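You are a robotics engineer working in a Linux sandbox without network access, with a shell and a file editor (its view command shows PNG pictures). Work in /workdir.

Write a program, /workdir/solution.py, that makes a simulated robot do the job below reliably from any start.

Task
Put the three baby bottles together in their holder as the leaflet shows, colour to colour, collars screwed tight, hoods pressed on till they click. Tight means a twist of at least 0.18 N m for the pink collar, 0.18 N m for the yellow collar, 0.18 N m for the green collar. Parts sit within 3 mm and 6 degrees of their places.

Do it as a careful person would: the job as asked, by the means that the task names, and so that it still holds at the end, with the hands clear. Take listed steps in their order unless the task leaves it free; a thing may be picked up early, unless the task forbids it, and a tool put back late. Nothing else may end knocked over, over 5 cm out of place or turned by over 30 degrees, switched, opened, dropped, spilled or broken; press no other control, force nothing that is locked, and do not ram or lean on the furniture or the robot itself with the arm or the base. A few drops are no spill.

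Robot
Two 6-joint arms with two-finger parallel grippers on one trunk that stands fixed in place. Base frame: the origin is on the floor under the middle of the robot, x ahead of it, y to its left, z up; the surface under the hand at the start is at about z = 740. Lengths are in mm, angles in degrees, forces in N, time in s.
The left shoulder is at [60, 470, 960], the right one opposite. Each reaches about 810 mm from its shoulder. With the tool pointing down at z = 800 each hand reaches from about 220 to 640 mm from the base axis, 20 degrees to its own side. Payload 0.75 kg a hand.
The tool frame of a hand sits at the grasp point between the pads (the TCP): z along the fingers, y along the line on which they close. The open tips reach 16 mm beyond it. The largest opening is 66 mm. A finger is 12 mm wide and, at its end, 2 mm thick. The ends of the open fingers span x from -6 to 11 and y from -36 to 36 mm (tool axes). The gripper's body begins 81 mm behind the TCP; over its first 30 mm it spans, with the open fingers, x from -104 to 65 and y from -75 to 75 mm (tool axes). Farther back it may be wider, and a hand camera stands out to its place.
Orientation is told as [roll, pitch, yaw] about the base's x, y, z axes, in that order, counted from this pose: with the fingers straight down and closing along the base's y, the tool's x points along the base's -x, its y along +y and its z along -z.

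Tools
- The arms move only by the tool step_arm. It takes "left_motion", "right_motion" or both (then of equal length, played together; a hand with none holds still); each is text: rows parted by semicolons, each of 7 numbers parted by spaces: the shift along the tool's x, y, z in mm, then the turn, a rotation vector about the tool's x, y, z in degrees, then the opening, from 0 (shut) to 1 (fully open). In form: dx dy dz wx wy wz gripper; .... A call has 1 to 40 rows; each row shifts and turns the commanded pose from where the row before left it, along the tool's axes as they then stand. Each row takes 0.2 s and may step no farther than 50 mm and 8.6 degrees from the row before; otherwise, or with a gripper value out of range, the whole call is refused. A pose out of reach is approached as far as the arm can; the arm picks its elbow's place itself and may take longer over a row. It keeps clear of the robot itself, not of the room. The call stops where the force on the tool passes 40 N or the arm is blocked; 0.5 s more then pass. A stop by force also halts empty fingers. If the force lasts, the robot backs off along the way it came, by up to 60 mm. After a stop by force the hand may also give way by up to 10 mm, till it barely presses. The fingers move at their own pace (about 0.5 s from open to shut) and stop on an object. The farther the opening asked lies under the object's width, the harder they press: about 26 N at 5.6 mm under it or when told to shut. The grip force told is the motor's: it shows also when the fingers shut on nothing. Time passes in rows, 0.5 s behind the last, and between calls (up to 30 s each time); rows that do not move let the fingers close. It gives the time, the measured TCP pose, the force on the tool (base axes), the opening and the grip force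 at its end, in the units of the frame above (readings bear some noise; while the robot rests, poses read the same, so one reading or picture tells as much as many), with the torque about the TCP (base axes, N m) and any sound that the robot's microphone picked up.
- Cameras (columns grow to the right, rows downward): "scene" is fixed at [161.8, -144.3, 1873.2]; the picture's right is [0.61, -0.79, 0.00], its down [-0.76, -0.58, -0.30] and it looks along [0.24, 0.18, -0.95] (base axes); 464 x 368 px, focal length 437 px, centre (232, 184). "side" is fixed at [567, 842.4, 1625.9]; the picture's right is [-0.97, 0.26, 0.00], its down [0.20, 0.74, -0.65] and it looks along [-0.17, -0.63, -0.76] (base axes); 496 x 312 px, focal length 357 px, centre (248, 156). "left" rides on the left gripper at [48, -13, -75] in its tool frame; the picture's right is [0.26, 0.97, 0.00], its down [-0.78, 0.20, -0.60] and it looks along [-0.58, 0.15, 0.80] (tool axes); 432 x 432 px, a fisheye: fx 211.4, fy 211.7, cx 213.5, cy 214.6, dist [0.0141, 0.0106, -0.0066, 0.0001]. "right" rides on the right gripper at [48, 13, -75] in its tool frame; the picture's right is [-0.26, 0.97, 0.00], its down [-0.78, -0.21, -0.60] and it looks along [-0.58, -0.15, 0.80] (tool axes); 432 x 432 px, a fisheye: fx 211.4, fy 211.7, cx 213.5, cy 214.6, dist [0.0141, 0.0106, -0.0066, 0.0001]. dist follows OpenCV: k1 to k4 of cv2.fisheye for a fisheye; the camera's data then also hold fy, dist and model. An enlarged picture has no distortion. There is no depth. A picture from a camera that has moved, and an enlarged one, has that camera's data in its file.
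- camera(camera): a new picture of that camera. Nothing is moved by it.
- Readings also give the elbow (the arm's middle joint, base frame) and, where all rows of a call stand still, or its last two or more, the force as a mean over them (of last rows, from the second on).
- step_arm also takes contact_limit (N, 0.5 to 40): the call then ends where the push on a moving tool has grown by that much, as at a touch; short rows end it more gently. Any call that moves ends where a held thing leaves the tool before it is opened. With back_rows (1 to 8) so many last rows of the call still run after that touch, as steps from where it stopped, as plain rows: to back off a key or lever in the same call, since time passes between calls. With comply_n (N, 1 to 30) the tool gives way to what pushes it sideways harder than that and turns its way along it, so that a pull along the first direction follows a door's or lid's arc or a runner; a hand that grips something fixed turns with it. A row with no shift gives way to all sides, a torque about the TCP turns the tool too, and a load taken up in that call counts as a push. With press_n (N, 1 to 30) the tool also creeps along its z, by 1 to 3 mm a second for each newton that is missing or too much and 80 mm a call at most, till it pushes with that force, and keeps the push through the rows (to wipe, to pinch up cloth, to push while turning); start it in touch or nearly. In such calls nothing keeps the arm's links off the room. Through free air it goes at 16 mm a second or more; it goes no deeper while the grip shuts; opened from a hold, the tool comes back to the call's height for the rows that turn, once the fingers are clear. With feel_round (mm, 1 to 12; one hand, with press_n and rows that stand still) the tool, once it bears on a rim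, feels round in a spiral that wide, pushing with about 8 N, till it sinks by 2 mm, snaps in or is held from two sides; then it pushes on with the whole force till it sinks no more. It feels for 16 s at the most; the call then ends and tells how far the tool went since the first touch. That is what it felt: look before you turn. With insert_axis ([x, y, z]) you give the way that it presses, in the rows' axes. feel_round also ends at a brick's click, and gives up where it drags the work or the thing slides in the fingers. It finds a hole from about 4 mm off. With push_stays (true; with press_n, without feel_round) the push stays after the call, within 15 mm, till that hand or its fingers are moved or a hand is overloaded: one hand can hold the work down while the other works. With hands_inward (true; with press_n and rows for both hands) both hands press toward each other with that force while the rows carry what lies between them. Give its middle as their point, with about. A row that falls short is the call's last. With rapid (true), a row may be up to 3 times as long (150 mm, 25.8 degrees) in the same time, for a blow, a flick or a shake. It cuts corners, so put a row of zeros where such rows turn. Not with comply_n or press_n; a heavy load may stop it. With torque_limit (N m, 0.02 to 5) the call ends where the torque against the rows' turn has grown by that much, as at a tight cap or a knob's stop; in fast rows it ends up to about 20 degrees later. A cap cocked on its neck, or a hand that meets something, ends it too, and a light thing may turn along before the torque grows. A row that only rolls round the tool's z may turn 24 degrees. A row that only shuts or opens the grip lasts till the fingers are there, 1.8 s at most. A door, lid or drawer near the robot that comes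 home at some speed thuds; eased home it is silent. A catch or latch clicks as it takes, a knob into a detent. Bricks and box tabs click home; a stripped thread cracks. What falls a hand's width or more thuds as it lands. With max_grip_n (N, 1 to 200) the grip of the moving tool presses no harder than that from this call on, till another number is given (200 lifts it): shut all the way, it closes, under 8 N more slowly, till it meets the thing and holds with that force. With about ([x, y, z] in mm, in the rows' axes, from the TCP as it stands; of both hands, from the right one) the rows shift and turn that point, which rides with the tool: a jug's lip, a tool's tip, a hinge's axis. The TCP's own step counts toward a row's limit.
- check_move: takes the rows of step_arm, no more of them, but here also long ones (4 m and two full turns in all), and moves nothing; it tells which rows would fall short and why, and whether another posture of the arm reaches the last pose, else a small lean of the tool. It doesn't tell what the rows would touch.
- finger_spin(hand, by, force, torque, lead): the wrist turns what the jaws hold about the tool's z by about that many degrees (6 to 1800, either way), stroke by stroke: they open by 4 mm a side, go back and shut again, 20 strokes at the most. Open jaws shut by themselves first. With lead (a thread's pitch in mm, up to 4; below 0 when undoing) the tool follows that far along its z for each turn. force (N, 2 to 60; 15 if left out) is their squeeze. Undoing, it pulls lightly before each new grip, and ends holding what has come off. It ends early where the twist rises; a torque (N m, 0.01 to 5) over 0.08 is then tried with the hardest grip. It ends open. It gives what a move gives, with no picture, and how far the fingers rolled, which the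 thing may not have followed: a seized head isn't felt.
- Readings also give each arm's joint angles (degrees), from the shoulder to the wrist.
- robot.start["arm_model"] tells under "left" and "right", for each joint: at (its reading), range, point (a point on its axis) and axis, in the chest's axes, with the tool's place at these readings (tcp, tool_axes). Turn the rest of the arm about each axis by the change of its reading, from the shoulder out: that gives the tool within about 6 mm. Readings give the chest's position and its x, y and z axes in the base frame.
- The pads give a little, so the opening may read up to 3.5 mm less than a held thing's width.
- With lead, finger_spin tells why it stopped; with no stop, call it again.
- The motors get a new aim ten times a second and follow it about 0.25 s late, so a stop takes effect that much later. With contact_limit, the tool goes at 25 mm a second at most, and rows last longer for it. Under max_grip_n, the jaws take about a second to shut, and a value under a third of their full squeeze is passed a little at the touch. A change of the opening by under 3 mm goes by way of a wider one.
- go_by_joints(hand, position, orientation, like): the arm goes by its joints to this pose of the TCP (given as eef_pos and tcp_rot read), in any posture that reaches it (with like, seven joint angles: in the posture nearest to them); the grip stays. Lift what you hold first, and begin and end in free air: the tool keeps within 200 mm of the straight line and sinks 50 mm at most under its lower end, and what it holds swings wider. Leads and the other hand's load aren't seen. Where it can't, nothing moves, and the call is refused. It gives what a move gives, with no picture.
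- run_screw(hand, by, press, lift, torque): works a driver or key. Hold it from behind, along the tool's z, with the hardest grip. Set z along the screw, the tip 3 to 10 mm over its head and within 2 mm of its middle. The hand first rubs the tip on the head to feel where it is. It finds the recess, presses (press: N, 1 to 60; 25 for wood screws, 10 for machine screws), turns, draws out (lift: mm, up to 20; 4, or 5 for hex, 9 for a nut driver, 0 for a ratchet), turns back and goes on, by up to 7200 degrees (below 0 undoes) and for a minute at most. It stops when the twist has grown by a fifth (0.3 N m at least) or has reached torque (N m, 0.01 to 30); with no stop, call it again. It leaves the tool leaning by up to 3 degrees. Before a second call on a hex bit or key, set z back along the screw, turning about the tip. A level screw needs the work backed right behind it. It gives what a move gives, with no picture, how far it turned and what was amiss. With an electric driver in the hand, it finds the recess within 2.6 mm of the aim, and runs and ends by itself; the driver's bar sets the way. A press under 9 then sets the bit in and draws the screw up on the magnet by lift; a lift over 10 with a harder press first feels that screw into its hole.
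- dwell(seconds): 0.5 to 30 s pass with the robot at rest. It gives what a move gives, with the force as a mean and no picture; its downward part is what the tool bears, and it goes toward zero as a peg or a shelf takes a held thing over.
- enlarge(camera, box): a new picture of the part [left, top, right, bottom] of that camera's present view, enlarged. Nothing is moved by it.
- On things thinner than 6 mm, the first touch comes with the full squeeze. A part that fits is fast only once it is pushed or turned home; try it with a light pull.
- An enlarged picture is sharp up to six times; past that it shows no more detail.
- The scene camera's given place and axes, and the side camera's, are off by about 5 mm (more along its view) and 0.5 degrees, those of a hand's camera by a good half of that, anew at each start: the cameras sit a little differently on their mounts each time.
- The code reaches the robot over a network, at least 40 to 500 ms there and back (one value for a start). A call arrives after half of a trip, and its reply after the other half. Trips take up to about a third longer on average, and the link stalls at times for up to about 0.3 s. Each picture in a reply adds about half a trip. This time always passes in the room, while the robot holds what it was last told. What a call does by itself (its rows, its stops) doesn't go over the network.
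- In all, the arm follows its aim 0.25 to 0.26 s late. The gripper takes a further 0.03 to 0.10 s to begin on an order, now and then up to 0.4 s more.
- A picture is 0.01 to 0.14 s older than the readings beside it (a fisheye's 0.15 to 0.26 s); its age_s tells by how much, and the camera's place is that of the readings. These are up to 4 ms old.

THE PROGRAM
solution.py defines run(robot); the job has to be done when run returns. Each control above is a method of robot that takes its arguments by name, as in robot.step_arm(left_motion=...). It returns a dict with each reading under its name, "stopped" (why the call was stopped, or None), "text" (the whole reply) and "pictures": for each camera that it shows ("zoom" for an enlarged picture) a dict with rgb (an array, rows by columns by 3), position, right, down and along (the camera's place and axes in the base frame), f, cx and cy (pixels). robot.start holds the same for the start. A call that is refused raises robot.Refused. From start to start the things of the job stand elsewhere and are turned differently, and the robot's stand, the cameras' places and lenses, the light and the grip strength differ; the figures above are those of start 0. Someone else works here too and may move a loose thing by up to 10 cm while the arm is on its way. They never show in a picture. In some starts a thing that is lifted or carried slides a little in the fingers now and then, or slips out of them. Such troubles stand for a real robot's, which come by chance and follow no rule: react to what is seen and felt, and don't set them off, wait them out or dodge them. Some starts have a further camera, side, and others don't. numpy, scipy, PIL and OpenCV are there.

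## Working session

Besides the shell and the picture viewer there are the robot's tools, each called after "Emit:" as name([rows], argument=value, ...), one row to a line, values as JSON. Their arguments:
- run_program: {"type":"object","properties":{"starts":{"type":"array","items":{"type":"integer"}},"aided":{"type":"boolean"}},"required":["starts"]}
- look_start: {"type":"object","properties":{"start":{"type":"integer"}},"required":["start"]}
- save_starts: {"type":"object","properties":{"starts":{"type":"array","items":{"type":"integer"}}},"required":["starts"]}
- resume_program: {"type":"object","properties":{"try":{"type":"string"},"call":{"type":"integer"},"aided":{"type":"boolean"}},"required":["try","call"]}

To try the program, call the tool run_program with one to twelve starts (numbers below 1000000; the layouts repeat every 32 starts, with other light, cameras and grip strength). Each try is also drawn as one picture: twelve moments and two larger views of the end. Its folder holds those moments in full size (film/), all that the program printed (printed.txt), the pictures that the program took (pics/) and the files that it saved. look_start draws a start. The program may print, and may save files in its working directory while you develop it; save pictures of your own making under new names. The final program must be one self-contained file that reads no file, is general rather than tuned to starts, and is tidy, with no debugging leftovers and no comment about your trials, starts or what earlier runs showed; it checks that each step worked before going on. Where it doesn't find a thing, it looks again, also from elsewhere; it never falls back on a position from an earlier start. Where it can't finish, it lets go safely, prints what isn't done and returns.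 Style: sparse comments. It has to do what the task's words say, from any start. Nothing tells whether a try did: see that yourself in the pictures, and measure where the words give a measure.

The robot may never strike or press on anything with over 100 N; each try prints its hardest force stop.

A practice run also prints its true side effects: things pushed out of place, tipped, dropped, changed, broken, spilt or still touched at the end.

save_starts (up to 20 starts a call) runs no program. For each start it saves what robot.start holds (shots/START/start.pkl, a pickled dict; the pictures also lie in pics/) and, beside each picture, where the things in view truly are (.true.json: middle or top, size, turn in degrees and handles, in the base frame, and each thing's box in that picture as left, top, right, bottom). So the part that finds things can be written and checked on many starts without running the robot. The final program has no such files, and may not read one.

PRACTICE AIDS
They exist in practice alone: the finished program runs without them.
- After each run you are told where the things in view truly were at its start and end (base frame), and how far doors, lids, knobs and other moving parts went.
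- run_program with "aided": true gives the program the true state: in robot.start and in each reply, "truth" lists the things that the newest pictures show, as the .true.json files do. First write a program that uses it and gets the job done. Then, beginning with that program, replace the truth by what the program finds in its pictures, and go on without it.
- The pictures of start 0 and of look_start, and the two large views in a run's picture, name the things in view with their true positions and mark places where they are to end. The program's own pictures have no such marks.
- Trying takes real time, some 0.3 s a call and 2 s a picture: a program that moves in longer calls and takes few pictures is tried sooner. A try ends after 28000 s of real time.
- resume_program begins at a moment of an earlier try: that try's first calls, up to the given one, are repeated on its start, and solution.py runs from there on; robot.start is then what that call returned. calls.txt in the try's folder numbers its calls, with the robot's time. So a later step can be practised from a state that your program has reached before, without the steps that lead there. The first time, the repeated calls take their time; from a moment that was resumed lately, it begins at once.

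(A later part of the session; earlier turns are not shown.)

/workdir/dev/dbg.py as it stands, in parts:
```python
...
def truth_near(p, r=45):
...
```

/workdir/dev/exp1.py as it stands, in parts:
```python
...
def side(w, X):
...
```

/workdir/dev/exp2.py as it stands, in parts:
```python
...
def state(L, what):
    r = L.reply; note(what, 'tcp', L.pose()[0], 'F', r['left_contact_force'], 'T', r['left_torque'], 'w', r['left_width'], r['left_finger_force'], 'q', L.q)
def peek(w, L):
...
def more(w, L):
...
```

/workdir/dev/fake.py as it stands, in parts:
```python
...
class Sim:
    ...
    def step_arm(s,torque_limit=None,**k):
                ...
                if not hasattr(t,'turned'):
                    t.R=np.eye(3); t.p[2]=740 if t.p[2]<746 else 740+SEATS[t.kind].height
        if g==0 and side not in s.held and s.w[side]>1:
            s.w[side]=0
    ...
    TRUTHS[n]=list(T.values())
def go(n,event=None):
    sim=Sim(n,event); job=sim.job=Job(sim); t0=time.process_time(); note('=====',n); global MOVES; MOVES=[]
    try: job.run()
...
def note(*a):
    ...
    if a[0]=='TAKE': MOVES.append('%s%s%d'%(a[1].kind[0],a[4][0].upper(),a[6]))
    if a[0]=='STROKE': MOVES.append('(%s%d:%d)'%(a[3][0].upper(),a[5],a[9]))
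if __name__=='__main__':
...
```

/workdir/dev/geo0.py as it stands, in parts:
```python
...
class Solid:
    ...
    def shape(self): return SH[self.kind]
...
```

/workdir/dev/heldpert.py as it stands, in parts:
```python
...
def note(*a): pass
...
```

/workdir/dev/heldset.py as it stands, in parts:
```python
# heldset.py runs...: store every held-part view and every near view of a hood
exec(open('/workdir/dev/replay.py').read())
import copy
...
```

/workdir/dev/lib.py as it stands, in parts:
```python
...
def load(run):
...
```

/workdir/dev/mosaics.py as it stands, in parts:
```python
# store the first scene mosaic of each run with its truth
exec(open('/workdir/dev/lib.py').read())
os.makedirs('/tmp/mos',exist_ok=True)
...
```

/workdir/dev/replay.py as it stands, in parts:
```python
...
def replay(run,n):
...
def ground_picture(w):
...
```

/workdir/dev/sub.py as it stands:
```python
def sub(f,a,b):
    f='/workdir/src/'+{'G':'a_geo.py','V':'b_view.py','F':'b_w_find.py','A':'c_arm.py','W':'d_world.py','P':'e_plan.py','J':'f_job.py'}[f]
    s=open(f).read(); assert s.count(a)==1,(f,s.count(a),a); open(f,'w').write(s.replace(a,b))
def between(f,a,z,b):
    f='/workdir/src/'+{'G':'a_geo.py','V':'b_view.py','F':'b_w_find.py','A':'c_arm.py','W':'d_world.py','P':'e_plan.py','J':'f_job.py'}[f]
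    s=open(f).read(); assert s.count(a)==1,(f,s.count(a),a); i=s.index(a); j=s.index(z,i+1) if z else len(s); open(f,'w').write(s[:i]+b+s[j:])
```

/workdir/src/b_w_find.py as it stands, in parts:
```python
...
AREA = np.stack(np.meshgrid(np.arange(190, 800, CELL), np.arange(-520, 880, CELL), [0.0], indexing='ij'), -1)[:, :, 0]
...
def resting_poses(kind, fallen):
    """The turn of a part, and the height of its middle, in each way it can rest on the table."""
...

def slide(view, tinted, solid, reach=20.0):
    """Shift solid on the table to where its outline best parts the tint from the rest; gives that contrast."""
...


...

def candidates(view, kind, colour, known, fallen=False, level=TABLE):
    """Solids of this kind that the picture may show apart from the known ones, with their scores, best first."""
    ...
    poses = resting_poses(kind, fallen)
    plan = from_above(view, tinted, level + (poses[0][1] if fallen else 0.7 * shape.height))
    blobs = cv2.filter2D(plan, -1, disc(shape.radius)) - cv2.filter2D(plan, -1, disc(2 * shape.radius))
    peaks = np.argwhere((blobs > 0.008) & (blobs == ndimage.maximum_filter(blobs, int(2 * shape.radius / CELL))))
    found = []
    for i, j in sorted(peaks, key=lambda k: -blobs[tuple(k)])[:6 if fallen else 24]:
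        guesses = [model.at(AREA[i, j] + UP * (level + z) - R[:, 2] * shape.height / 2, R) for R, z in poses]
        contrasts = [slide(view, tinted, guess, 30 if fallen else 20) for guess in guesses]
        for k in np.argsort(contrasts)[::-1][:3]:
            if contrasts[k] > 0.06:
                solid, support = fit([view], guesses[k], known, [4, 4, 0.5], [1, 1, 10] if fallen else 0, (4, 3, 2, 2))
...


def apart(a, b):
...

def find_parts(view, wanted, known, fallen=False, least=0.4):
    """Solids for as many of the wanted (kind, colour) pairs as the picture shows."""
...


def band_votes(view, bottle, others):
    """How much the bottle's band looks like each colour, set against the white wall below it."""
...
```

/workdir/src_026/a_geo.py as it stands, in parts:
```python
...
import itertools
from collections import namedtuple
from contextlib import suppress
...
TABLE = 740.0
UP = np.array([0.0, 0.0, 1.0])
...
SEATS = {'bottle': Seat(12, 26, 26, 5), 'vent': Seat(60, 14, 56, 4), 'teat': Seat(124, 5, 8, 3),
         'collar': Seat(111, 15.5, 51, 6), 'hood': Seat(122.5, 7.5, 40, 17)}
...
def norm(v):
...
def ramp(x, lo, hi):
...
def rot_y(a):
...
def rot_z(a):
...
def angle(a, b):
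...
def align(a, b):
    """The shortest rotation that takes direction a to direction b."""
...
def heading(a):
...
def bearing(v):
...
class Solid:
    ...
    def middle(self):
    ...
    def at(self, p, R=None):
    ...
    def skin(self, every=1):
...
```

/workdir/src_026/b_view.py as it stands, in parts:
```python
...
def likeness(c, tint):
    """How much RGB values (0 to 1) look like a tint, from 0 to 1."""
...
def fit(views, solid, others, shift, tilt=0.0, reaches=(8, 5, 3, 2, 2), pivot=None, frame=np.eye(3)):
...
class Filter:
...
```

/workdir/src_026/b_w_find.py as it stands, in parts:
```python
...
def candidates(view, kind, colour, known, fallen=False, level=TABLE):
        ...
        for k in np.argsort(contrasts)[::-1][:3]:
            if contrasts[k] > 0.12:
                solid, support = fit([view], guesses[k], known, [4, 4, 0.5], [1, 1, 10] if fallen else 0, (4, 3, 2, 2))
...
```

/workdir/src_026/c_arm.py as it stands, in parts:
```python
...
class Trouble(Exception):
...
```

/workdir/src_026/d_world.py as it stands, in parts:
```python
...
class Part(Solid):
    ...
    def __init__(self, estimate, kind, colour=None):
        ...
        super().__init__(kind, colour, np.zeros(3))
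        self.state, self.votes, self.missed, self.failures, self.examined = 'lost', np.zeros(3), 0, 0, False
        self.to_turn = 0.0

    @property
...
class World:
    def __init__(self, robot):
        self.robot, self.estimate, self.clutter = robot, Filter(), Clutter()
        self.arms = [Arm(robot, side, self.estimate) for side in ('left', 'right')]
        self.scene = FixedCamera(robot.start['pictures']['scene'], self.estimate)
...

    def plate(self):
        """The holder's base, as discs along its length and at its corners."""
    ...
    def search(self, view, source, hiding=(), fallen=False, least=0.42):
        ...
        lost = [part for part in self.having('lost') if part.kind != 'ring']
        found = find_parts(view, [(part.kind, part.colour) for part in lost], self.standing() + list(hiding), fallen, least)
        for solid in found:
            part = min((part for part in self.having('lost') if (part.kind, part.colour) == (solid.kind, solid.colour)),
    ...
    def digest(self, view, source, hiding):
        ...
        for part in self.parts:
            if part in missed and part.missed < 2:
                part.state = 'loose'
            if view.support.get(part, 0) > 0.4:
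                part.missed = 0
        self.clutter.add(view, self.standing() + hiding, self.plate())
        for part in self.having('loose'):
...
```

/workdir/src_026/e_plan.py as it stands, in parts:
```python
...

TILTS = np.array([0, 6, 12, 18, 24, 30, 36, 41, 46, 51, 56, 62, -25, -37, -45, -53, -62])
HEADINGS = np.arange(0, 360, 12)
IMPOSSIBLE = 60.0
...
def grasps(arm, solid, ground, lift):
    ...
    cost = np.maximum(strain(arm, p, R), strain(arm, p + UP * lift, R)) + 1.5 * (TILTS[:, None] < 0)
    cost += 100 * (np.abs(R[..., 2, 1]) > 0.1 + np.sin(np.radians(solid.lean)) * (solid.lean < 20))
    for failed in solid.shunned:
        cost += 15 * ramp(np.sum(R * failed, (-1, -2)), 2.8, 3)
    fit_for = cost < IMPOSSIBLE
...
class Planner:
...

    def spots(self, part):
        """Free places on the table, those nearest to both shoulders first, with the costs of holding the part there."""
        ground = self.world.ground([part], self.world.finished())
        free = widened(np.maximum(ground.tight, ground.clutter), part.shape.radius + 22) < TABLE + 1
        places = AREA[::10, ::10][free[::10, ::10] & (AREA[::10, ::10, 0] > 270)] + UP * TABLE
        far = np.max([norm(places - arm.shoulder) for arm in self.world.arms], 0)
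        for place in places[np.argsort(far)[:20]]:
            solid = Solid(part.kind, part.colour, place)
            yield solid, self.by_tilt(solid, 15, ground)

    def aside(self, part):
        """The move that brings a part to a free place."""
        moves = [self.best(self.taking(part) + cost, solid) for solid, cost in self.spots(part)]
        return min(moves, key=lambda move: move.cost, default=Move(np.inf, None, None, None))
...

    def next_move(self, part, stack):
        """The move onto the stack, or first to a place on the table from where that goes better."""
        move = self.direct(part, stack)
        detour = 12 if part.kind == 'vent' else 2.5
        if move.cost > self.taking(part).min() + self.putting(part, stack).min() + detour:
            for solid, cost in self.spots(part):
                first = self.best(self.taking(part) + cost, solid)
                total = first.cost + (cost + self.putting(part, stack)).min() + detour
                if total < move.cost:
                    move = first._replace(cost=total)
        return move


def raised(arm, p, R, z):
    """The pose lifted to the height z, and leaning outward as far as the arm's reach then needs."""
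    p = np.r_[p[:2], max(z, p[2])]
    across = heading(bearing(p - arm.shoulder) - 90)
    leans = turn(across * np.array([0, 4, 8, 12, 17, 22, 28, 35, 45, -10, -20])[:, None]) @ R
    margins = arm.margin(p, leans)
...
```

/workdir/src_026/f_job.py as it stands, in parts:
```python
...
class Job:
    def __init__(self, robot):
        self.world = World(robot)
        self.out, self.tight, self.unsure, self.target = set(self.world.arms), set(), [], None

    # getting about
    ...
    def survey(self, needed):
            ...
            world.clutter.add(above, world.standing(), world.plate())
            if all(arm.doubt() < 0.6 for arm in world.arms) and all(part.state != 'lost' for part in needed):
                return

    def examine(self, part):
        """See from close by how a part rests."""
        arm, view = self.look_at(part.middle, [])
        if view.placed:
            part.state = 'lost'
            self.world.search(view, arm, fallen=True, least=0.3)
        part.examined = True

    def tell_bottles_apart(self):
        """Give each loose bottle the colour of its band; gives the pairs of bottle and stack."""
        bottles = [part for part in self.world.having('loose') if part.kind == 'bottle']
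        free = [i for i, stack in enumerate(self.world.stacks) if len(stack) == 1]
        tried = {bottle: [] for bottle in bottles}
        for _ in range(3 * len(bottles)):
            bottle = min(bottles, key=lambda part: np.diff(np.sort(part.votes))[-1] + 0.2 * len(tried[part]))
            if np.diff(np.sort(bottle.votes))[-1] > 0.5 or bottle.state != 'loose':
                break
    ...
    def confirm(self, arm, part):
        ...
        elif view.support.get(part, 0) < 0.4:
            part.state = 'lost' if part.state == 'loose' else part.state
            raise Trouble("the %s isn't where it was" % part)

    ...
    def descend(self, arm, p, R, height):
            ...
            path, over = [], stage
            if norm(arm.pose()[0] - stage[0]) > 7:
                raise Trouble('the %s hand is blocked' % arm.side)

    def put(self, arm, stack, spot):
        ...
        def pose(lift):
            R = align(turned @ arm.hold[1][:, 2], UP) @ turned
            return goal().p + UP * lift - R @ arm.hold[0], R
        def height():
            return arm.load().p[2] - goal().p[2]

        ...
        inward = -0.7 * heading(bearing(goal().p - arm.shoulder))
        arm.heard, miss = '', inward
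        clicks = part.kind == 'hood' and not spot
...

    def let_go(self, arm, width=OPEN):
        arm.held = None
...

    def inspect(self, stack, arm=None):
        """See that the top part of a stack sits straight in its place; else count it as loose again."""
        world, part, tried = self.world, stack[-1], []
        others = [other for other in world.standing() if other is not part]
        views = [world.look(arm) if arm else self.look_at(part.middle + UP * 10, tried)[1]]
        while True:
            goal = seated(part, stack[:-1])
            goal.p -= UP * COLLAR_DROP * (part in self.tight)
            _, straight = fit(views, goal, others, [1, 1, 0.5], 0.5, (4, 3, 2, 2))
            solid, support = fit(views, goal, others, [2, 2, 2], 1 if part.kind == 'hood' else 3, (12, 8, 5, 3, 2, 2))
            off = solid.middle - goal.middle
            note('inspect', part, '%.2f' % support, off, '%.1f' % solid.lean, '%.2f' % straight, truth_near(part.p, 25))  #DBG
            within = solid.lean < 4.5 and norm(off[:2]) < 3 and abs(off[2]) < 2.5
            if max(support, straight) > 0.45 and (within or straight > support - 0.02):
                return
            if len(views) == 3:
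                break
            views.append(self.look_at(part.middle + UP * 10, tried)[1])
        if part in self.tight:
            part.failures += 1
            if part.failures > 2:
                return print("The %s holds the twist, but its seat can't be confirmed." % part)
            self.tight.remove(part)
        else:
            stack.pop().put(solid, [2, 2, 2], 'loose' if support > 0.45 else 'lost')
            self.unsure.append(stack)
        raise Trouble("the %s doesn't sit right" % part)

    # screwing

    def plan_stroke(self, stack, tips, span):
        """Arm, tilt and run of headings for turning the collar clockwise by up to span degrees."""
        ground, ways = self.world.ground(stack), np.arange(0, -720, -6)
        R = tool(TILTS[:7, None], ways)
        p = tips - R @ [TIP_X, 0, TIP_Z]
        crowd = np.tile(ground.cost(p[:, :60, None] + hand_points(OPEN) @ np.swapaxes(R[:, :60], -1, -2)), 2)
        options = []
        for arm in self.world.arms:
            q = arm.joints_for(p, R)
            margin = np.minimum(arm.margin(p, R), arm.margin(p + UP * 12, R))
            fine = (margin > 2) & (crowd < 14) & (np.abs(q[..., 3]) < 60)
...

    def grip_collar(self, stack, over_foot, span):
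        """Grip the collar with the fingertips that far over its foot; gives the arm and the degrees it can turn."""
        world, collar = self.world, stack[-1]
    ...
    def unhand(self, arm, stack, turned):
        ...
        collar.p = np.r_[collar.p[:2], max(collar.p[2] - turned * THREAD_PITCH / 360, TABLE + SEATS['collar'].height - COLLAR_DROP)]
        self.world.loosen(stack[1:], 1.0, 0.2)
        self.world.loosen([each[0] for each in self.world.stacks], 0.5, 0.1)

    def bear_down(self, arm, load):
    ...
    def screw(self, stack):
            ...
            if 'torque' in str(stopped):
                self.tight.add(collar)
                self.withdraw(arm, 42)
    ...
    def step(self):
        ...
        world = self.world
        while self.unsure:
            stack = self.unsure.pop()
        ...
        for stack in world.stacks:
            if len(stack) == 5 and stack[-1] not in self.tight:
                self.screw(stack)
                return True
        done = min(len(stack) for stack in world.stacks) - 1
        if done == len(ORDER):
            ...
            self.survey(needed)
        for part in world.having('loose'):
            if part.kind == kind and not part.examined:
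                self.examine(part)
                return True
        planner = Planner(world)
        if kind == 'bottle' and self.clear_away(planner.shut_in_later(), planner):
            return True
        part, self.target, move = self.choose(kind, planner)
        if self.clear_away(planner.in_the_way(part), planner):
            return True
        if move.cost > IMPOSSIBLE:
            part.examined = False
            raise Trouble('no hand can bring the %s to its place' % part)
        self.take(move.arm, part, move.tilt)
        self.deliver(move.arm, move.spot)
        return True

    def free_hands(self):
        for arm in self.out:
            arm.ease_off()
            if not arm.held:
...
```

View /tmp/m.png

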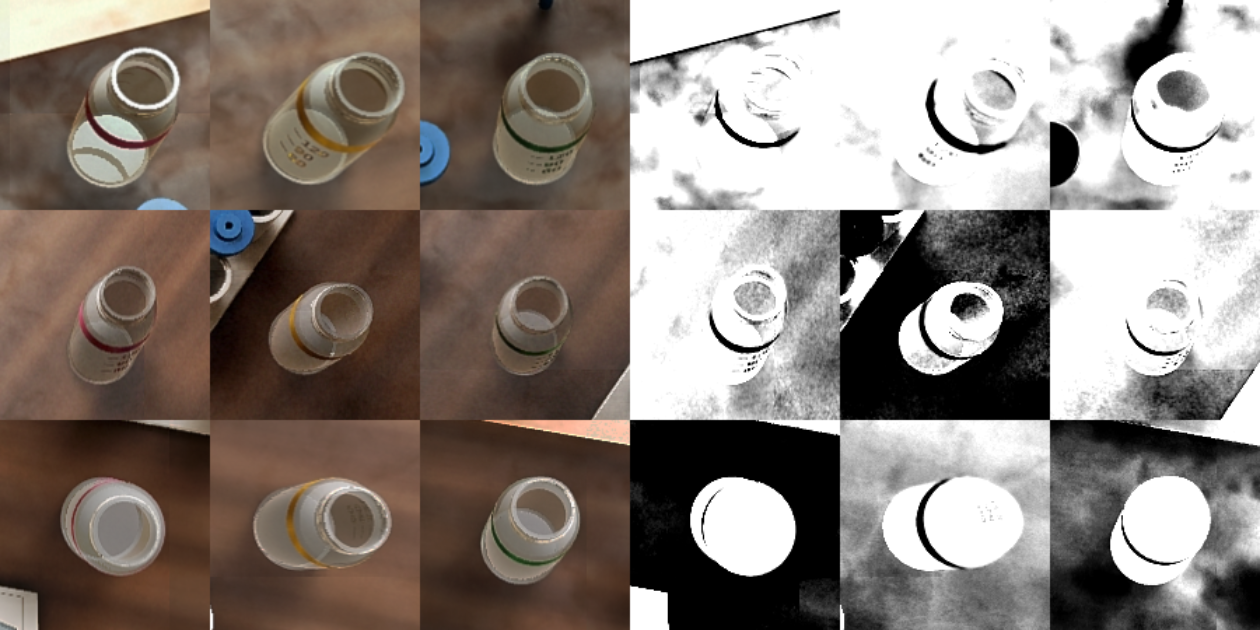

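```bash
cd /workdir && python3 - <<'E'
exec(open('/workdir/dev/sub.py').read())
sub('F','(blobs > 0.008)','(blobs > 0.02)')
sub('F','if contrasts[k] > 0.06:','if contrasts[k] > 0.12:')
E
for r in 40 47; do grep -B5 -A2 "TROUBLE.*blocked" runs/026_start$r/trace.txt | cut -c1-190; done; grep -B3 -A22 "TAKE vent.* 7[0-9] " runs/025_start37/trace.txt | grep -E "TAKE|PUT|grip|down|held|inspect" | cut -c1-190
```

```text
[257] seen 0.17 True yr:57 gr:90  b:96  b:73  v:41  t:95  t:70 pc:63 yc:62 gc:87 ph:95 yh:65 gh:100
[257] inspect green collar 0.88 [-0.2 -0.3 -0.5] 0.5 0.87 tea(507 1 864 y-94 t0) bot(507 1 752 y58 t0) tub(507 1 800 y-141 t0) col(507 1 851 y65 t0)
[257] STROKE green collar [511.3   7.7 850.8] right tilt 36 way -264 span 102
[261] seen 0.2 True gr:69  b:59  b:51  b:74  v:65  v:63  t:83  t:63  t:83 gc:88
[261] confirm 0.88 0.90 [ 0.1 -0.6  0.7] 0
[262] TROUBLE the right hand is blocked
[264] STROKE green collar [511.4   7.7 850.6] right tilt 36 way -264 span 102
[266] seen 0.19 True gr:68  b:66  b:62  b:60  v:70  v:46  t:87  t:68  t:77 gc:88
[367] seen 0.18 True pr:92 yr:86  b:86  b:83  t:84  t:68 pc:90 yc:57 yh:77 gh:93
[367] inspect pink collar 0.90 [-0.8  0.7  0.4] 0.7 0.91 bot(494 30 752 y-127 t0) tub(494 30 800 y-95 t0) tea(495 30 864 y96 t0) col(494 30 851 y41 t0)
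[367] STROKE pink collar [493.7  34.2 851.6] left tilt 24 way -342 span 126
[369] seen 0.17 True pr:91 yr:96  b:90  b:92  t:85  t:29 pc:92 yc:71 gh:96
[369] confirm 0.92 0.91 [-0.4 -0.3  0.8] 0
[370] TROUBLE the left hand is blocked
[372] STROKE pink collar [493.8  33.8 850.6] left tilt 24 way -342 span 126
[374] seen 0.17 True pr:92 yr:100  b:89  b:82  t:82  t:30 pc:88 yc:71 gh:100
[119] down [-0.3 -0.3 -0.2] [ 4.5 -2.7 12.4] 
[123] inspect vent 0.82 [-0.5  0.2 -0.5] 0.8 0.81 bot(472 218 752 y-98 t0) tub(472 218 800 y178 t0)
[123] TAKE vent [405.3 468.8 744.3] 75 left tilt 62 way 0 cost 18.3
[130] grip 37.4 [-0.4 -0.6 -1.5] 
[131] PUT vent [518.6  45.  800. ] tilt 62 way 12 cost 9.4
[133] held 0.53 0.61 [ 0.1 -0.6 -0.1] [-0.7  0.5  0. ] [ 1.1  0.4 -0.9] [-1.2  3.7 -0. ]
[136] held 0.44 0.47 [1.2 0.6 0.4] [-0.1 -0.4 -0. ] [3.2 0.9 0.2] [-0.3 -0.3 -0. ]
[139] down [3.4 1.5 2.1] [-2.5  5.3  7.3] 
[143] inspect vent 0.34 [ 1.1  0.2 -0.2] 2.0 0.34 tub(523 49 800 y138 t0) bot(523 49 752 y4 t0)
[145] inspect vent 0.67 [ 0.3 -0.2  0.2] 2.1 0.67 tub(523 49 800 y138 t0) bot(523 49 752 y4 t0)
[145] TAKE teat [279.3 -13.5 740.5] 0 left tilt 0 way 288 cost 0.0
```

```bash
cd /workdir && python3 - <<'E'
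exec(open('/workdir/dev/lib.py').read())
L=load('026_start47')
for i in (368,370,371):
    n,k,r=L[i]; print(i,n,{a:(b if not isinstance(b,str) else '\n   '+b.replace(';','\n   ') if i==370 else len(b)) for a,b in k.items()}, r['left_eef_pos'],r['left_joint angles'],r['left_contact_force'])
E
```

```text
368 step_arm {'left_motion': 740} [491.9, 29.7, 926.3] [52.6, 52.2, 0.0, 35.9, -22.7, 80.6, 75.8] [-6.3, 7.9, -1.0]
370 step_arm {'left_motion': '\n   -4.635 -0.862 -11.938 1.608 -0.400 -0.446 1.000\n   13.265 4.684 27.140 -1.808 0.583 0.759 1.000\n   1.809 0.387 3.926 -0.005 -0.002 -0.010 1.000'} [489.3, 31.3, 899.5] [52.7, 51.8, 0.0, 41.6, -22.9, 76.2, 77.6] [-3.2, 4.8, -0.8]
371 step_arm {'left_motion': 41} [488.3, 31.0, 899.7] [52.8, 51.8, 0.0, 41.5, -23.1, 76.4, 77.6] [-3.4, 5.9, -1.7]
```

```bash
cd /workdir && export OMP_NUM_THREADS=1 OPENBLAS_NUM_THREADS=1; cat > /tmp/e3.py <<'E'
exec(open('/workdir/dev/sub.py').read())
sub('G','from collections import namedtuple','from collections import Counter, namedtuple')
# ghosts
between('F','def find_parts(','def band_votes','''def alike(a, b):
    return a.kind == b.kind and norm(a.middle - b.middle) < 15 and angle(a.axis, b.axis) < 25


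def find_parts(view, wanted, known, refuted, fallen, least):
    """Solids for as many of the wanted (kind, colour) pairs as the picture shows; refuted finds count for less."""
    wanted, found = list(wanted), []
    offers = [(score * (0.8 if lying else 1) * 0.6 ** sum(alike(solid, ghost) for ghost in refuted), solid)
              for key in sorted(set(wanted), key=str) for lying in {False, fallen}
              for score, solid in candidates(view, *key, known, lying)]
    for score, solid in sorted(offers, key=lambda item: -item[0]):
        if score > least and (solid.kind, solid.colour) in wanted and all(apart(solid, other) for other in found + known):
            wanted.remove((solid.kind, solid.colour))
            found.append(solid)
    return found


''')
sub('W',"""        self.state, self.votes, self.missed, self.failures, self.examined = 'lost', np.zeros(3), 0, 0, False
        self.to_turn = 0.0
""","""        self.state, self.votes, self.missed, self.examined, self.to_turn = 'lost', np.zeros(3), 0, False, 0.0
""")
sub('W',"""        self.robot, self.estimate, self.clutter = robot, Filter(), Clutter()
""","""        self.robot, self.estimate, self.clutter, self.refuted = robot, Filter(), Clutter(), []
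""")
sub('W',"""    def plate(self):""","""    def lose(self, part):
        part.state = 'lost'
        self.refuted.append(part.at(part.p))

    def plate(self):""")
sub('W',"""        found = find_parts(view, [(part.kind, part.colour) for part in lost], self.standing() + list(hiding), fallen, least)
""","""        wanted = [(part.kind, part.colour) for part in lost]
        found = find_parts(view, wanted, self.standing() + list(hiding), self.refuted, fallen, least)
""")
sub('W',"""            if part in missed and part.missed < 2:
                part.state = 'loose'
""","""            if part in missed and part.missed < 2:
                part.state = 'loose'
            elif part in missed and part.state == 'lost':
                self.lose(part)
""")
# planning
sub('P',"""TILTS = np.array([0, 6, 12, 18, 24, 30, 36, 41, 46, 51, 56, 62, -25, -37, -45, -53, -62])
""","""TILTS = np.array([0, 6, 12, 18, 24, 30, 36, 41, 46, 51, 56, 62, 75, 90, 105, 120, 135, 150, 180,
                  -25, -37, -45, -53, -62, -75, -90, -105, -120, -135, -150])
""")
sub('P',"""    cost += 100 * (np.abs(R[..., 2, 1]) > 0.1 + np.sin(np.radians(solid.lean)) * (solid.lean < 20))
""","""    cost += 100 * (np.abs(R[..., 2, 1]) > 0.1 + np.sin(np.radians(solid.lean)) * (solid.lean < 20))
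    cost += 100 * (angle(R[..., 2], -UP) > 65)
""")
between('P','    def spots(self, part):','    def aside(','''    def spots(self, part):
        """Poses at free places on the table, with the costs of holding the part there; a fallen part may lie again."""
        ground, fallen = self.world.ground([part], self.world.finished()), part.lean > 20
        room = (part.shape.span if fallen else part.shape.radius) + 22
        free = widened(np.maximum(ground.tight, ground.clutter), room) < TABLE + 1
        places = AREA[::10, ::10][free[::10, ::10] & (AREA[::10, ::10, 0] > 270)]
        far = np.max([norm(places - arm.shoulder) for arm in self.world.arms], 0)
        poses = resting_poses(part.kind, False) + resting_poses(part.kind, True)[:18 * fallen:2]
        for place, (R, z) in itertools.product(places[np.argsort(far)[:20]], poses):
            solid = resting(part, place + UP * (TABLE + z), R)
            yield solid, self.by_tilt(solid, 15, ground) + 8 * (part.kind == 'vent' and solid.lean < 20)

''')
between('P','    def next_move(self, part, stack):','def raised(','''    def next_move(self, part, stack):
        """The move onto the stack, or first to a place on the table from where that goes better in one or two more."""
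        move, putting = self.direct(part, stack), self.putting(part, stack)
        detour = 6 if part.lean > 20 else 2.5
        least = min(move.cost, 100)
        spots = list(self.spots(part)) if least > self.taking(part).min() + putting.min() + detour else []
        if spots:
            costs = np.array([cost for _, cost in spots])
            onward = (costs + putting).min((1, 2)) + detour
            onward = np.minimum(onward, ((costs[:, None] + costs).min((2, 3)) + onward).min(1) + detour)
            for (solid, cost), rest in zip(spots, onward):
                first = self.best(self.taking(part) + cost, solid)
                if first.cost + rest < least:
                    move, least = first, first.cost + rest
        return move


''')
sub('F',"""def slide(view""","""def resting(model, middle, R):
    return model.at(middle - R[:, 2] * model.shape.height / 2, R)


def slide(view""")
sub('F',"model.at(AREA[i, j] + UP * (level + z) - R[:, 2] * shape.height / 2, R)","resting(model, AREA[i, j] + UP * (TABLE + z), R)")
sub('F',"known, fallen=False, level=TABLE):","known, fallen=False):")
sub('F',"tinted, level + (poses","tinted, TABLE + (poses")
# job
sub('J',"""        self.out, self.tight, self.unsure, self.target = set(self.world.arms), set(), [], None
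""","""        self.out, self.unsure, self.target, self.tries = set(self.world.arms), [], None, Counter()
        self.fast = set()  # collars that are tight and hoods that have clicked

    def count(self, *what):
        self.tries[what] += 1
        return self.tries[what]
""")
sub('J',"""            if all(arm.doubt() < 0.6 for arm in world.arms) and all(part.state != 'lost' for part in needed):
                return
""","""            if all(arm.doubt() < 0.6 for arm in world.arms) and all(part.state != 'lost' for part in needed):
                return
        world.refuted.clear()
""")
between('J','    def examine(self, part):','    def tell_bottles_apart','''    def examine(self, part):
        """See from two sides how a fallen part rests."""
        world, first, tried = self.world, part.at(part.p), []
        views = [self.look_at(first.middle, tried)[1] for _ in range(2)]
        others = [other for other in world.standing() if other is not part]
        guesses = [first] + [solid for view in views for lying in (False, True)
                             for _, solid in candidates(view, part.kind, part.colour, others, lying)[:4]]
        fits = [fit(views, guess, others, [5, 5, 1], [2, 2, 12] if guess.lean > 20 else 0) for guess in guesses]
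        solid, support = max(fits, key=lambda item: item[1] * all(apart(item[0], other) for other in others))
        note('examined', part, '%.2f' % support, solid.middle, round(solid.lean), round(bearing(solid.axis)), truth_near(solid.middle, 60))  #DBG
        part.put(solid if support > 0.42 else first, [1.5, 1.5, 1])
        part.examined, part.missed = True, 0
        if support <= 0.42:
            world.lose(part)

''')
sub('J',"""            part.state = 'lost' if part.state == 'loose' else part.state
""","""            if part.state != 'fitted':
                world.lose(part)
""")
sub('J',"""            if norm(arm.pose()[0] - stage[0]) > 7:
""","""            off = arm.pose()[0] - stage[0]
            if max(norm(off[:2]), off[2]) > 7:
""")
sub('J',"align(turned @ arm.hold[1][:, 2], UP) @ turned","align(turned @ arm.hold[1][:, 2], goal().axis) @ turned")
sub('J',"return arm.load().p[2] - goal().p[2]","return arm.load().middle[2] - goal().middle[2]")
between('J',"        arm.heard, miss = '', inward","    def let_go",'''        arm.heard, miss, low = '', inward, 0
        clicks = part.kind == 'hood' and not spot
        for attempt in range(8):
            over = min(seat.entry + 3.5, 8 if low else np.inf)
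            p, R = pose(over)
            arm.move(arm.line(p + miss, R, 8))
            if not spot:
                mouth = arm.hold[0] + arm.hold[1][:, 2] * 42 * (part.kind == 'vent')
                world.look(arm)
                p, R = pose(over)
                arm.settle(p + miss, R, mouth, 1.5)
            for lift in (seat.entry - 6, 0) if over > 13 else (0,):
                p, R = pose(lift)
                arm.follow(arm.line(p + miss * (lift > 0 or over < 13), R, 3, arm.pose_at(arm.centre)), push=0)
                if height() > lift + 4:
                    break
            else:
                arm.press(seat.push)
                if clicks and not arm.clicked():
                    arm.press(seat.push + 7)
            note('down', arm.load().p - goal().p, arm.force, arm.heard)  #DBG
            # a part that is nearly home may already hold on to the bottle, so it isn't lifted far again
            low += height() < (4 if clicks else 7)
            if (arm.clicked() if clicks else height() < 2.8) or low > (0 if spot else 2):
                break
            miss = inward + 1.0 * heading(137.5 * attempt) * (attempt > 0)
            arm.ease_off()
            world.loosen(stack[1:] if stack else [], 1.0)
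        if not low and not (clicks and arm.clicked()):
            raise Trouble('the %s would not go down' % part)
        arm.ease_off()
        placed = arm.load()
        self.let_go(arm, opening(part.kind))
        if spot:
            part.put(spot.at(np.r_[placed.p[:2], spot.p[2]]), [1.5, 1.5, 0.7])
            part.examined = spot.lean < 20
        else:
            part.put(goal(), [1.2, 1.2, 0.7], 'fitted')
            self.jolted(stack)
            stack.append(part)
            part.to_turn = THREAD_TURN
            if clicks and arm.clicked():
                self.fast.add(part)
        self.withdraw(arm, approach_height(part))

    def jolted(self, stack):
        """Admit that a touch has moved the bottle in its ring, and the holder a little."""
        self.world.loosen(stack[1:], 1.0, 0.25)
        self.world.loosen([each[0] for each in self.world.stacks], 0.5, 0.1)

''')
between('J',"    def inspect(self, stack, arm=None):","    # screwing",'''    def inspect(self, stack, arm=None):
        """See that the top part of a stack sits straight in its place; else press it home or count it as loose."""
        world, part, tried = self.world, stack[-1], []
        others = [other for other in world.standing() if other is not part]
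        views = [world.look(arm) if arm else self.look_at(part.middle + UP * 10, tried)[1]]
        for least in (0.45, 0.45, 0.3):
            views += [self.look_at(part.middle + UP * 10, tried)[1]] if least < 0.4 or len(views) < self.count_views else []
        raise NotImplementedError

''')
between('J',"    def inspect(self, stack, arm=None):","    # screwing",'''    def inspect(self, stack, arm=None):
        """See that the top part of a stack sits straight in its place; else press it home or count it as loose."""
        world, part, tried, views = self.world, stack[-1], [], []
        others = [other for other in world.standing() if other is not part]
        for least in (0.45, 0.45, 0.3):
            views.append(world.look(arm) if arm and not views else self.look_at(part.middle + UP * 10, tried)[1])
            goal = seated(part, stack[:-1])
            goal.p -= UP * COLLAR_DROP * (part.kind == 'collar' and part.to_turn < 40)
            _, straight = fit(views, goal, others, [1, 1, 0.5], 0.5, (4, 3, 2, 2))
            solid, support = fit(views, goal, others, [2, 2, 2], 1 if part.kind == 'hood' else 3, (12, 8, 5, 3, 2, 2))
            off = solid.middle - goal.middle
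            note('inspect', part, '%.2f' % support, off, '%.1f' % solid.lean, '%.2f' % straight, truth_near(part.p, 25))  #DBG
            within = solid.lean < 4.5 and norm(off[:2]) < 3 and abs(off[2]) < 2.5
            if max(support, straight) > least and (within or straight > support - 0.02):
                return
        failures = self.count('seat', part)
        sunk = part.kind in ('collar', 'hood') and support > 0.45 and off[2] < 7 and solid.lean < 15
        if sunk and failures < 3:
            part.put(solid, [1, 1, 1], 'fitted')
            self.press_home(stack)
            self.unsure.append(stack)
        elif part in self.fast:
            print("The %s holds fast, but its seat can't be confirmed." % part)
        else:
            stack.pop().put(solid, [2, 2, 2], 'loose' if support > 0.3 else 'lost')
            self.unsure.append(stack)
            raise Trouble("the %s doesn't sit right" % part)

    def press_home(self, stack):
        """Grip a collar or hood as it sits, bring it over the middle of its ring and press it down."""
        part = stack[-1]
        arm, _ = self.grip_top(stack, 5, 12)
        arm.heard = ''
        arm.move(arm.shifted((stack[0].p - part.middle) * [1, 1, 0], 2))
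        arm.press(SEATS[part.kind].push + 10)
        if part.kind == 'collar':
            self.fast.discard(part)
        elif arm.clicked():
            self.fast.add(part)
        arm.ease_off()
        self.let_go(arm)
        part.put(part.at(np.r_[stack[0].p[:2], part.p[2]], np.eye(3)), [1.5, 1.5, 2], 'fitted')
        self.jolted(stack)
        self.withdraw(arm, 50)

''')
s=open('/workdir/src/f_job.py').read()
s=s.replace('grip_collar','grip_top').replace('self.tight.add(collar)','self.fast.add(collar)\n                collar.to_turn = 0')
open('/workdir/src/f_job.py','w').write(s)
sub('J','"""Grip the collar with the fingertips that far over its foot; gives','"""Grip a collar or hood with the fingertips that far over its foot; gives')
sub('J',"""        self.world.loosen(stack[1:], 1.0, 0.2)
        self.world.loosen([each[0] for each in self.world.stacks], 0.5, 0.1)
""","""        self.jolted(stack)
""")
between('J',"        while self.unsure:","        done = min(",'''        for part in world.having('loose'):
            if not part.examined:
                self.examine(part)
                return True
        if self.unsure:
            stack = self.unsure.pop()
            covering = [part for part in world.having('loose') if self.rise_off(part) and norm((part.p - stack[0].p)[:2]) < 20]
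            if not covering and len(stack) > 1:
                self.inspect(stack)
            elif covering and self.tries['seat', covering[0]] > 1 and self.clear_away(covering, Planner(world)):
                self.unsure.append(stack)
            return True
        for stack in world.stacks:
            if len(stack) == 5 and stack[-1] not in self.fast:
                self.screw(stack)
                return True
            if len(stack) == 6 and stack[-1] not in self.fast and self.count('click', stack[-1]) < 3:
                self.press_home(stack)
                return True
''')
sub('J',"""        for part in world.having('loose'):
            if part.kind == kind and not part.examined:
                self.examine(part)
                return True
        planner""","""            if any(not part.examined for part in world.having('loose')):
                return True
        planner""")
sub('J',"""            part.failures += 1
            if self.target and part.failures % 2 and""","""            if self.target and self.count('put', part) % 2 and""")
sub('J',"""            if len(stack) == 5 and stack[-1] not in self.tight:
                yield 'tightening the %s' % stack[-1]
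""","""            if len(stack) > 4 and stack[-1] not in self.fast:
                yield ('tightening the %s' if len(stack) == 5 else 'pressing the %s on till it clicks') % stack[-1]
""")
E
python3 /tmp/e3.py && grep -n "tight\b\|failures" src/f_job.py
```

```text
16:        self.fast = set()  # collars that are tight and hoods that have clicked
276:        failures = self.count('seat', part)
278:        if sunk and failures < 3:
429:        raise Trouble('the %s would not get tight' % collar)
```

```bash
cd /workdir && export OMP_NUM_THREADS=1 OPENBLAS_NUM_THREADS=1; cat > /tmp/e4.py <<'E'
exec(open('/workdir/dev/sub.py').read())
sub('J',"goal.p -= UP * COLLAR_DROP * (part.kind == 'collar' and part.to_turn < 40)","goal.p -= UP * COLLAR_DROP * ramp(part.to_turn, THREAD_TURN, 0)")
sub('J',"        elif part in self.fast:\n","        elif part in self.fast or part.to_turn < THREAD_TURN:\n")
sub('J',"if self.rise_off(part) and norm(","if norm(")
s=open('/workdir/dev/fake.py').read()
s=s.replace("""                    t.R=np.eye(3); t.p[2]=740 if t.p[2]<746 else 740+SEATS[t.kind].height
""","""                    if t.lean>20: t.p[2]+=740-t.skin()[:,2].min()
                    else: t.R=np.eye(3); t.p[2]=740 if t.p[2]<746 else 740+SEATS[t.kind].height
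""")
s=s.replace("def go(n,event=None):\n    sim=Sim(n,event);","""def lay(t,lean,yaw,xy=None):
    m=t.middle if xy is None else np.r_[xy,0]; t.R=rot_z(yaw)@rot_y(lean); t.p=np.r_[m[:2],0]-t.axis*t.shape.height/2; t.p[2]+=740-t.skin()[:,2].min()
def go(n,event=None,prepare=None):
    sim=Sim(n,event); prepare and prepare(sim);""")
s=s.replace("    if a[0]=='STROKE'","    if a[0]=='PUT' and a[2][2]<748+25*(a[1].kind!='bottle'): MOVES.append('^')\n    if a[0]=='STROKE'")
open('/workdir/dev/fake.py','w').write(s)
E
python3 /tmp/e4.py; (python3 dev/fake.py 13 | uniq -c > /tmp/f0.txt & python3 dev/fake.py 5 | uniq -c > /tmp/f1.txt; wait); cat /tmp/f0.txt /tmp/f1.txt
```

```text
      1 All three bottles are assembled.
      1 13 18 [6, 6, 6] calls 368 pics 112 sim 992s cpu 62s {} bL0 bL0 bL6 vL0 vL0 vL51 tL18 tL18 tR18 cL0 (L0:290) (L0:245) (L0:70) cR0 ^ cL0 (L0:290) (L0:246) (L0:70) cR0 ^ cL6 (L0:290) (L6:246) (L6:70) hR0 ^ hL0 hR12 ^ hL0 hR36
      1 All three bottles are assembled.
      1 5 18 [6, 6, 6] calls 400 pics 120 sim 1075s cpu 64s {'limit': array([-37.,  64.,  11., -16.,  96.,  61.])} bL6 bL18 bL0 vL12 vL0 vL41 tL0 tL6 tR18 ^ tL18 cL18 (L24:120) (L24:120) (L24:120) (L24:120) (L18:55) (L18:70) cR0 ^ cL0 (L0:290) (L0:245) (L0:70) cR0 ^ cL6 (L0:290) (L6:245) (L6:70) hL30 hR0 ^ hL0 hR0 ^ hL12
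```

```bash
cd /workdir && export OMP_NUM_THREADS=1 OPENBLAS_NUM_THREADS=1; cat > dev/lying.py <<'E'
# plan sequences for a lying vent in a really surveyed world
exec(open('/workdir/dev/replay.py').read())
import time
class Stop(BaseException): pass
def halt(self): raise End
Job.step=halt
for run in sys.argv[1:]:
    job=replay(run,60); w=job.world
    for b,st in zip([p for p in w.parts if p.kind=='bottle'],w.stacks): b.put(seated(b,st),[1,1,1],'fitted'); st.append(b)
    vents=[p for p in w.parts if p.kind=='vent' and p.state=='loose']
    for v in vents:
        orig=v.at(v.p); m=v.middle; out=[]
        for yaw in range(0,360,45):
            R,z=resting_poses('vent',True)[0]; v.put(resting(v,np.r_[m[:2],740+z],rot_z(yaw)@R),[1,1,1]); seq=[]; t0=time.time()
            for k in range(5):
                pl=Planner(w); st=min(w.stacks,key=lambda s:min(pl.direct(v,s).cost,pl.taking(v).min()+20)); st=w.stacks[yaw//45%3]; mv=pl.next_move(v,st)
                seq.append('%s%d:%.0f'%(mv.arm.side[0].upper(),TILTS[mv.tilt],mv.cost)+('' if not mv.spot else '^' if mv.spot.lean>20 else 'I'))
                if not mv.spot or mv.cost>60: break
                v.put(mv.spot,[1,1,1])
            out.append('%d[%s]'%(yaw,' '.join(seq)))
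        v.put(orig,[1,1,1]); print(run,m[:2].round(),*out,'%.1fs'%(time.time()-t0),flush=True)
E
(python3 dev/lying.py 026_start45 026_start46 > /tmp/f0.txt 2>&1 & python3 dev/lying.py 026_start43 026_start40 > /tmp/f1.txt 2>&1; wait); cat /tmp/f0.txt /tmp/f1.txt
```

```text
replayed to 28
026_start45 [330. 465.] 0[L62:8] 45[L30:5] 90[L30:6] 135[L46:9] 180[L-75:4^ L30:6] 225[L30:9] 270[L24:6] 315[L51:7] 1.1s
026_start45 [453. 384.] 0[L90:8^ L36:6] 45[L120:19^ L30:6] 90[L30:48] 135[L56:9] 180[L62:11] 225[L62:10] 270[L-62:25^ L24:6] 315[L30:48] 0.1s
026_start45 [604. 451.] 0[L75:0^ L36:6] 45[L62:11] 90[L62:32] 135[L90:37^ L36:6] 180[L-90:7^ L30:6] 225[L75:36^ L36:6] 270[L75:21^ L36:6] 315[L-75:7^ L30:6] 1.2s
replayed to 28
026_start46 [415. 365.] 0[L30:48] 45[L30:48] 90[L30:48] 135[L62:53] 180[L62:53] 225[L46:46] 270[L62:46] 315[L105:51^ R56:8] 2.1s
026_start46 [307. 140.] 0[L75:21^ L46:7] 45[L62:52] 90[L-105:29^ R41:6] 135[L62:54] 180[L30:49] 225[L-62:11^ R46:6] 270[L46:6] 315[L51:16] 1.1s
026_start46 [676. 474.] 0[L105:4^ R75:0^ L41:7] 45[L105:5^ R56:8] 90[L46:109] 135[L41:7] 180[L-62:4^ R56:8] 225[L56:9] 270[L46:108] 315[L105:5^ R56:8] 2.2s
replayed to 28
026_start43 [287. 452.] 0[L36:47] 45[L46:49] 90[L41:49] 135[L24:52] 180[L-75:46^ L30:5] 225[L51:24] 270[L36:8] 315[L30:14] 0.1s
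026_start43 [345. 585.] 0[L30:24] 45[L30:24] 90[L30:28] 135[L36:49] 180[L62:54] 225[L62:53] 270[L36:49] 315[L30:48] 0.1s
026_start43 [591. 593.] 0[L75:1^ L36:5] 45[L75:1^ L30:5] 90[L56:9] 135[L36:6] 180[L62:11] 225[L90:3^ L30:5] 270[L62:10] 315[L75:1^ L30:5] 1.2s
replayed to 28
026_start40 [394. 190.] 0[L75:0^ L36:5] 45[L90:2^ L36:5] 90[L41:7] 135[L-75:4^ L36:5] 180[L90:2^ L36:5] 225[L46:7] 270[L36:7] 315[L90:2^ L36:5] 1.2s
026_start40 [412. 407.] 0[L90:1^ L36:6] 45[L75:1^ L36:6] 90[L41:6] 135[L75:1^ L36:6] 180[L-75:3^ L36:6] 225[L62:10] 270[L41:7] 315[L62:9] 1.4s
026_start40 [299. 305.] 0[L36:5] 45[L51:8] 90[L41:49] 135[L62:55] 180[L-105:13^ L36:6] 225[L41:48] 270[L36:47] 315[L51:7] 0.1s
```

```bash
cd /workdir && export OMP_NUM_THREADS=1 OPENBLAS_NUM_THREADS=1; cat > /tmp/e5.py <<'E'
exec(open('/workdir/dev/replay.py').read())
def halt(self): raise End
Job.step=halt
ims=[]
for run in ('026_start43','026_start46','026_start40','025_start42'):
    job=replay(run,60); ims.append(cv2.resize(ground_picture(job.world),None,fx=1.15,fy=1.15))
cv2.imwrite('/tmp/m.png',np.vstack([np.hstack(ims[:2]),np.hstack(ims[2:])]))
E
python3 /tmp/e5.py; for r in 026_start43 026_start40 025_start42 026_start38; do grep -E "TAKE (vent|bottle)" runs/$r/trace.txt | awk '{printf "%s ", $NF}'; echo; done
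```

```text
replayed to 28
replayed to 28
replayed to 28
replayed to 28
0.3 0.3 3.0 0.0 0.0 0.1 
0.3 1.1 0.0 0.1 0.3 2.1 
0.0 0.0 0.1 4.8 2.8 39.6 
0.0 0.0 0.0 1.1 0.1 2.0 2.3 
```

View /tmp/m.png

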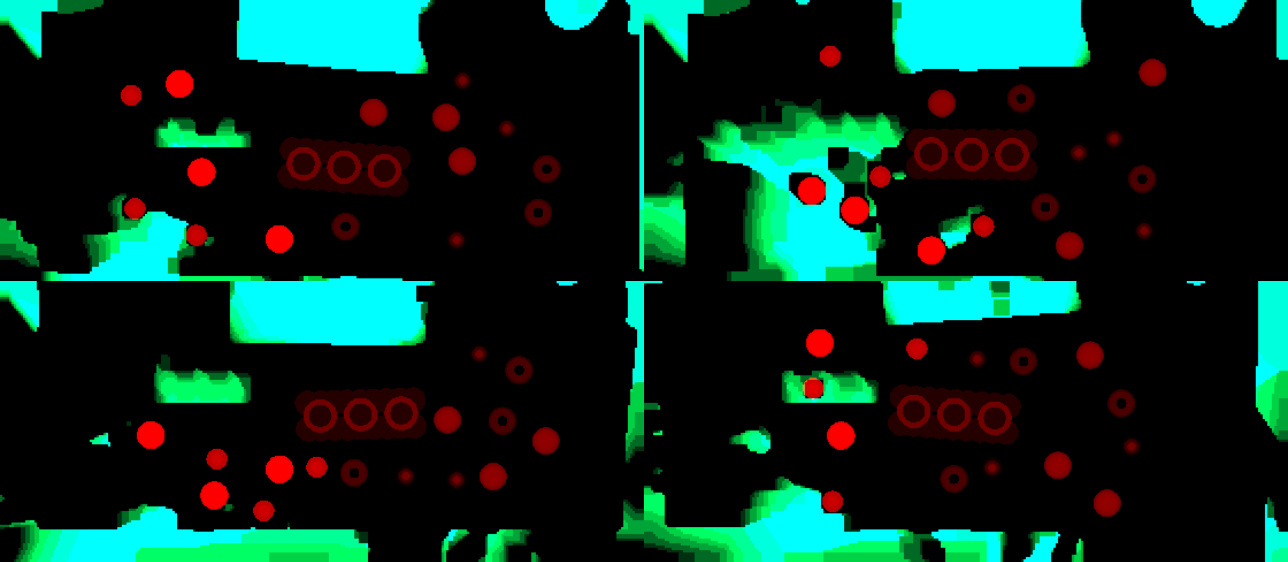

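```bash
cd /workdir && export OMP_NUM_THREADS=1 OPENBLAS_NUM_THREADS=1; cat > /tmp/e6.py <<'E'
exec(open('/workdir/dev/lib.py').read())
rows=[]
for run in ('026_start46','026_start43'):
    L=[]
    with open('/workdir/runs/%s/log.pkl'%run,'rb') as f:
        for i in range(29): L.append(pickle.load(f))
    ims=[r['pictures']['left']['rgb'] for n,k,r in L if n=='camera' and k['camera']=='left']
    rows.append(np.hstack(ims)); rows.append(np.dstack([likeness(cv2.blur(np.hstack(ims)/255.,(3,3)),'wood')*255]*3).astype(np.uint8))
cv2.imwrite('/tmp/m.png',cv2.resize(np.vstack(rows)[...,::-1],None,fx=0.7,fy=0.7,interpolation=cv2.INTER_AREA))
E
python3 /tmp/e6.py
```

```text
(no output)
```

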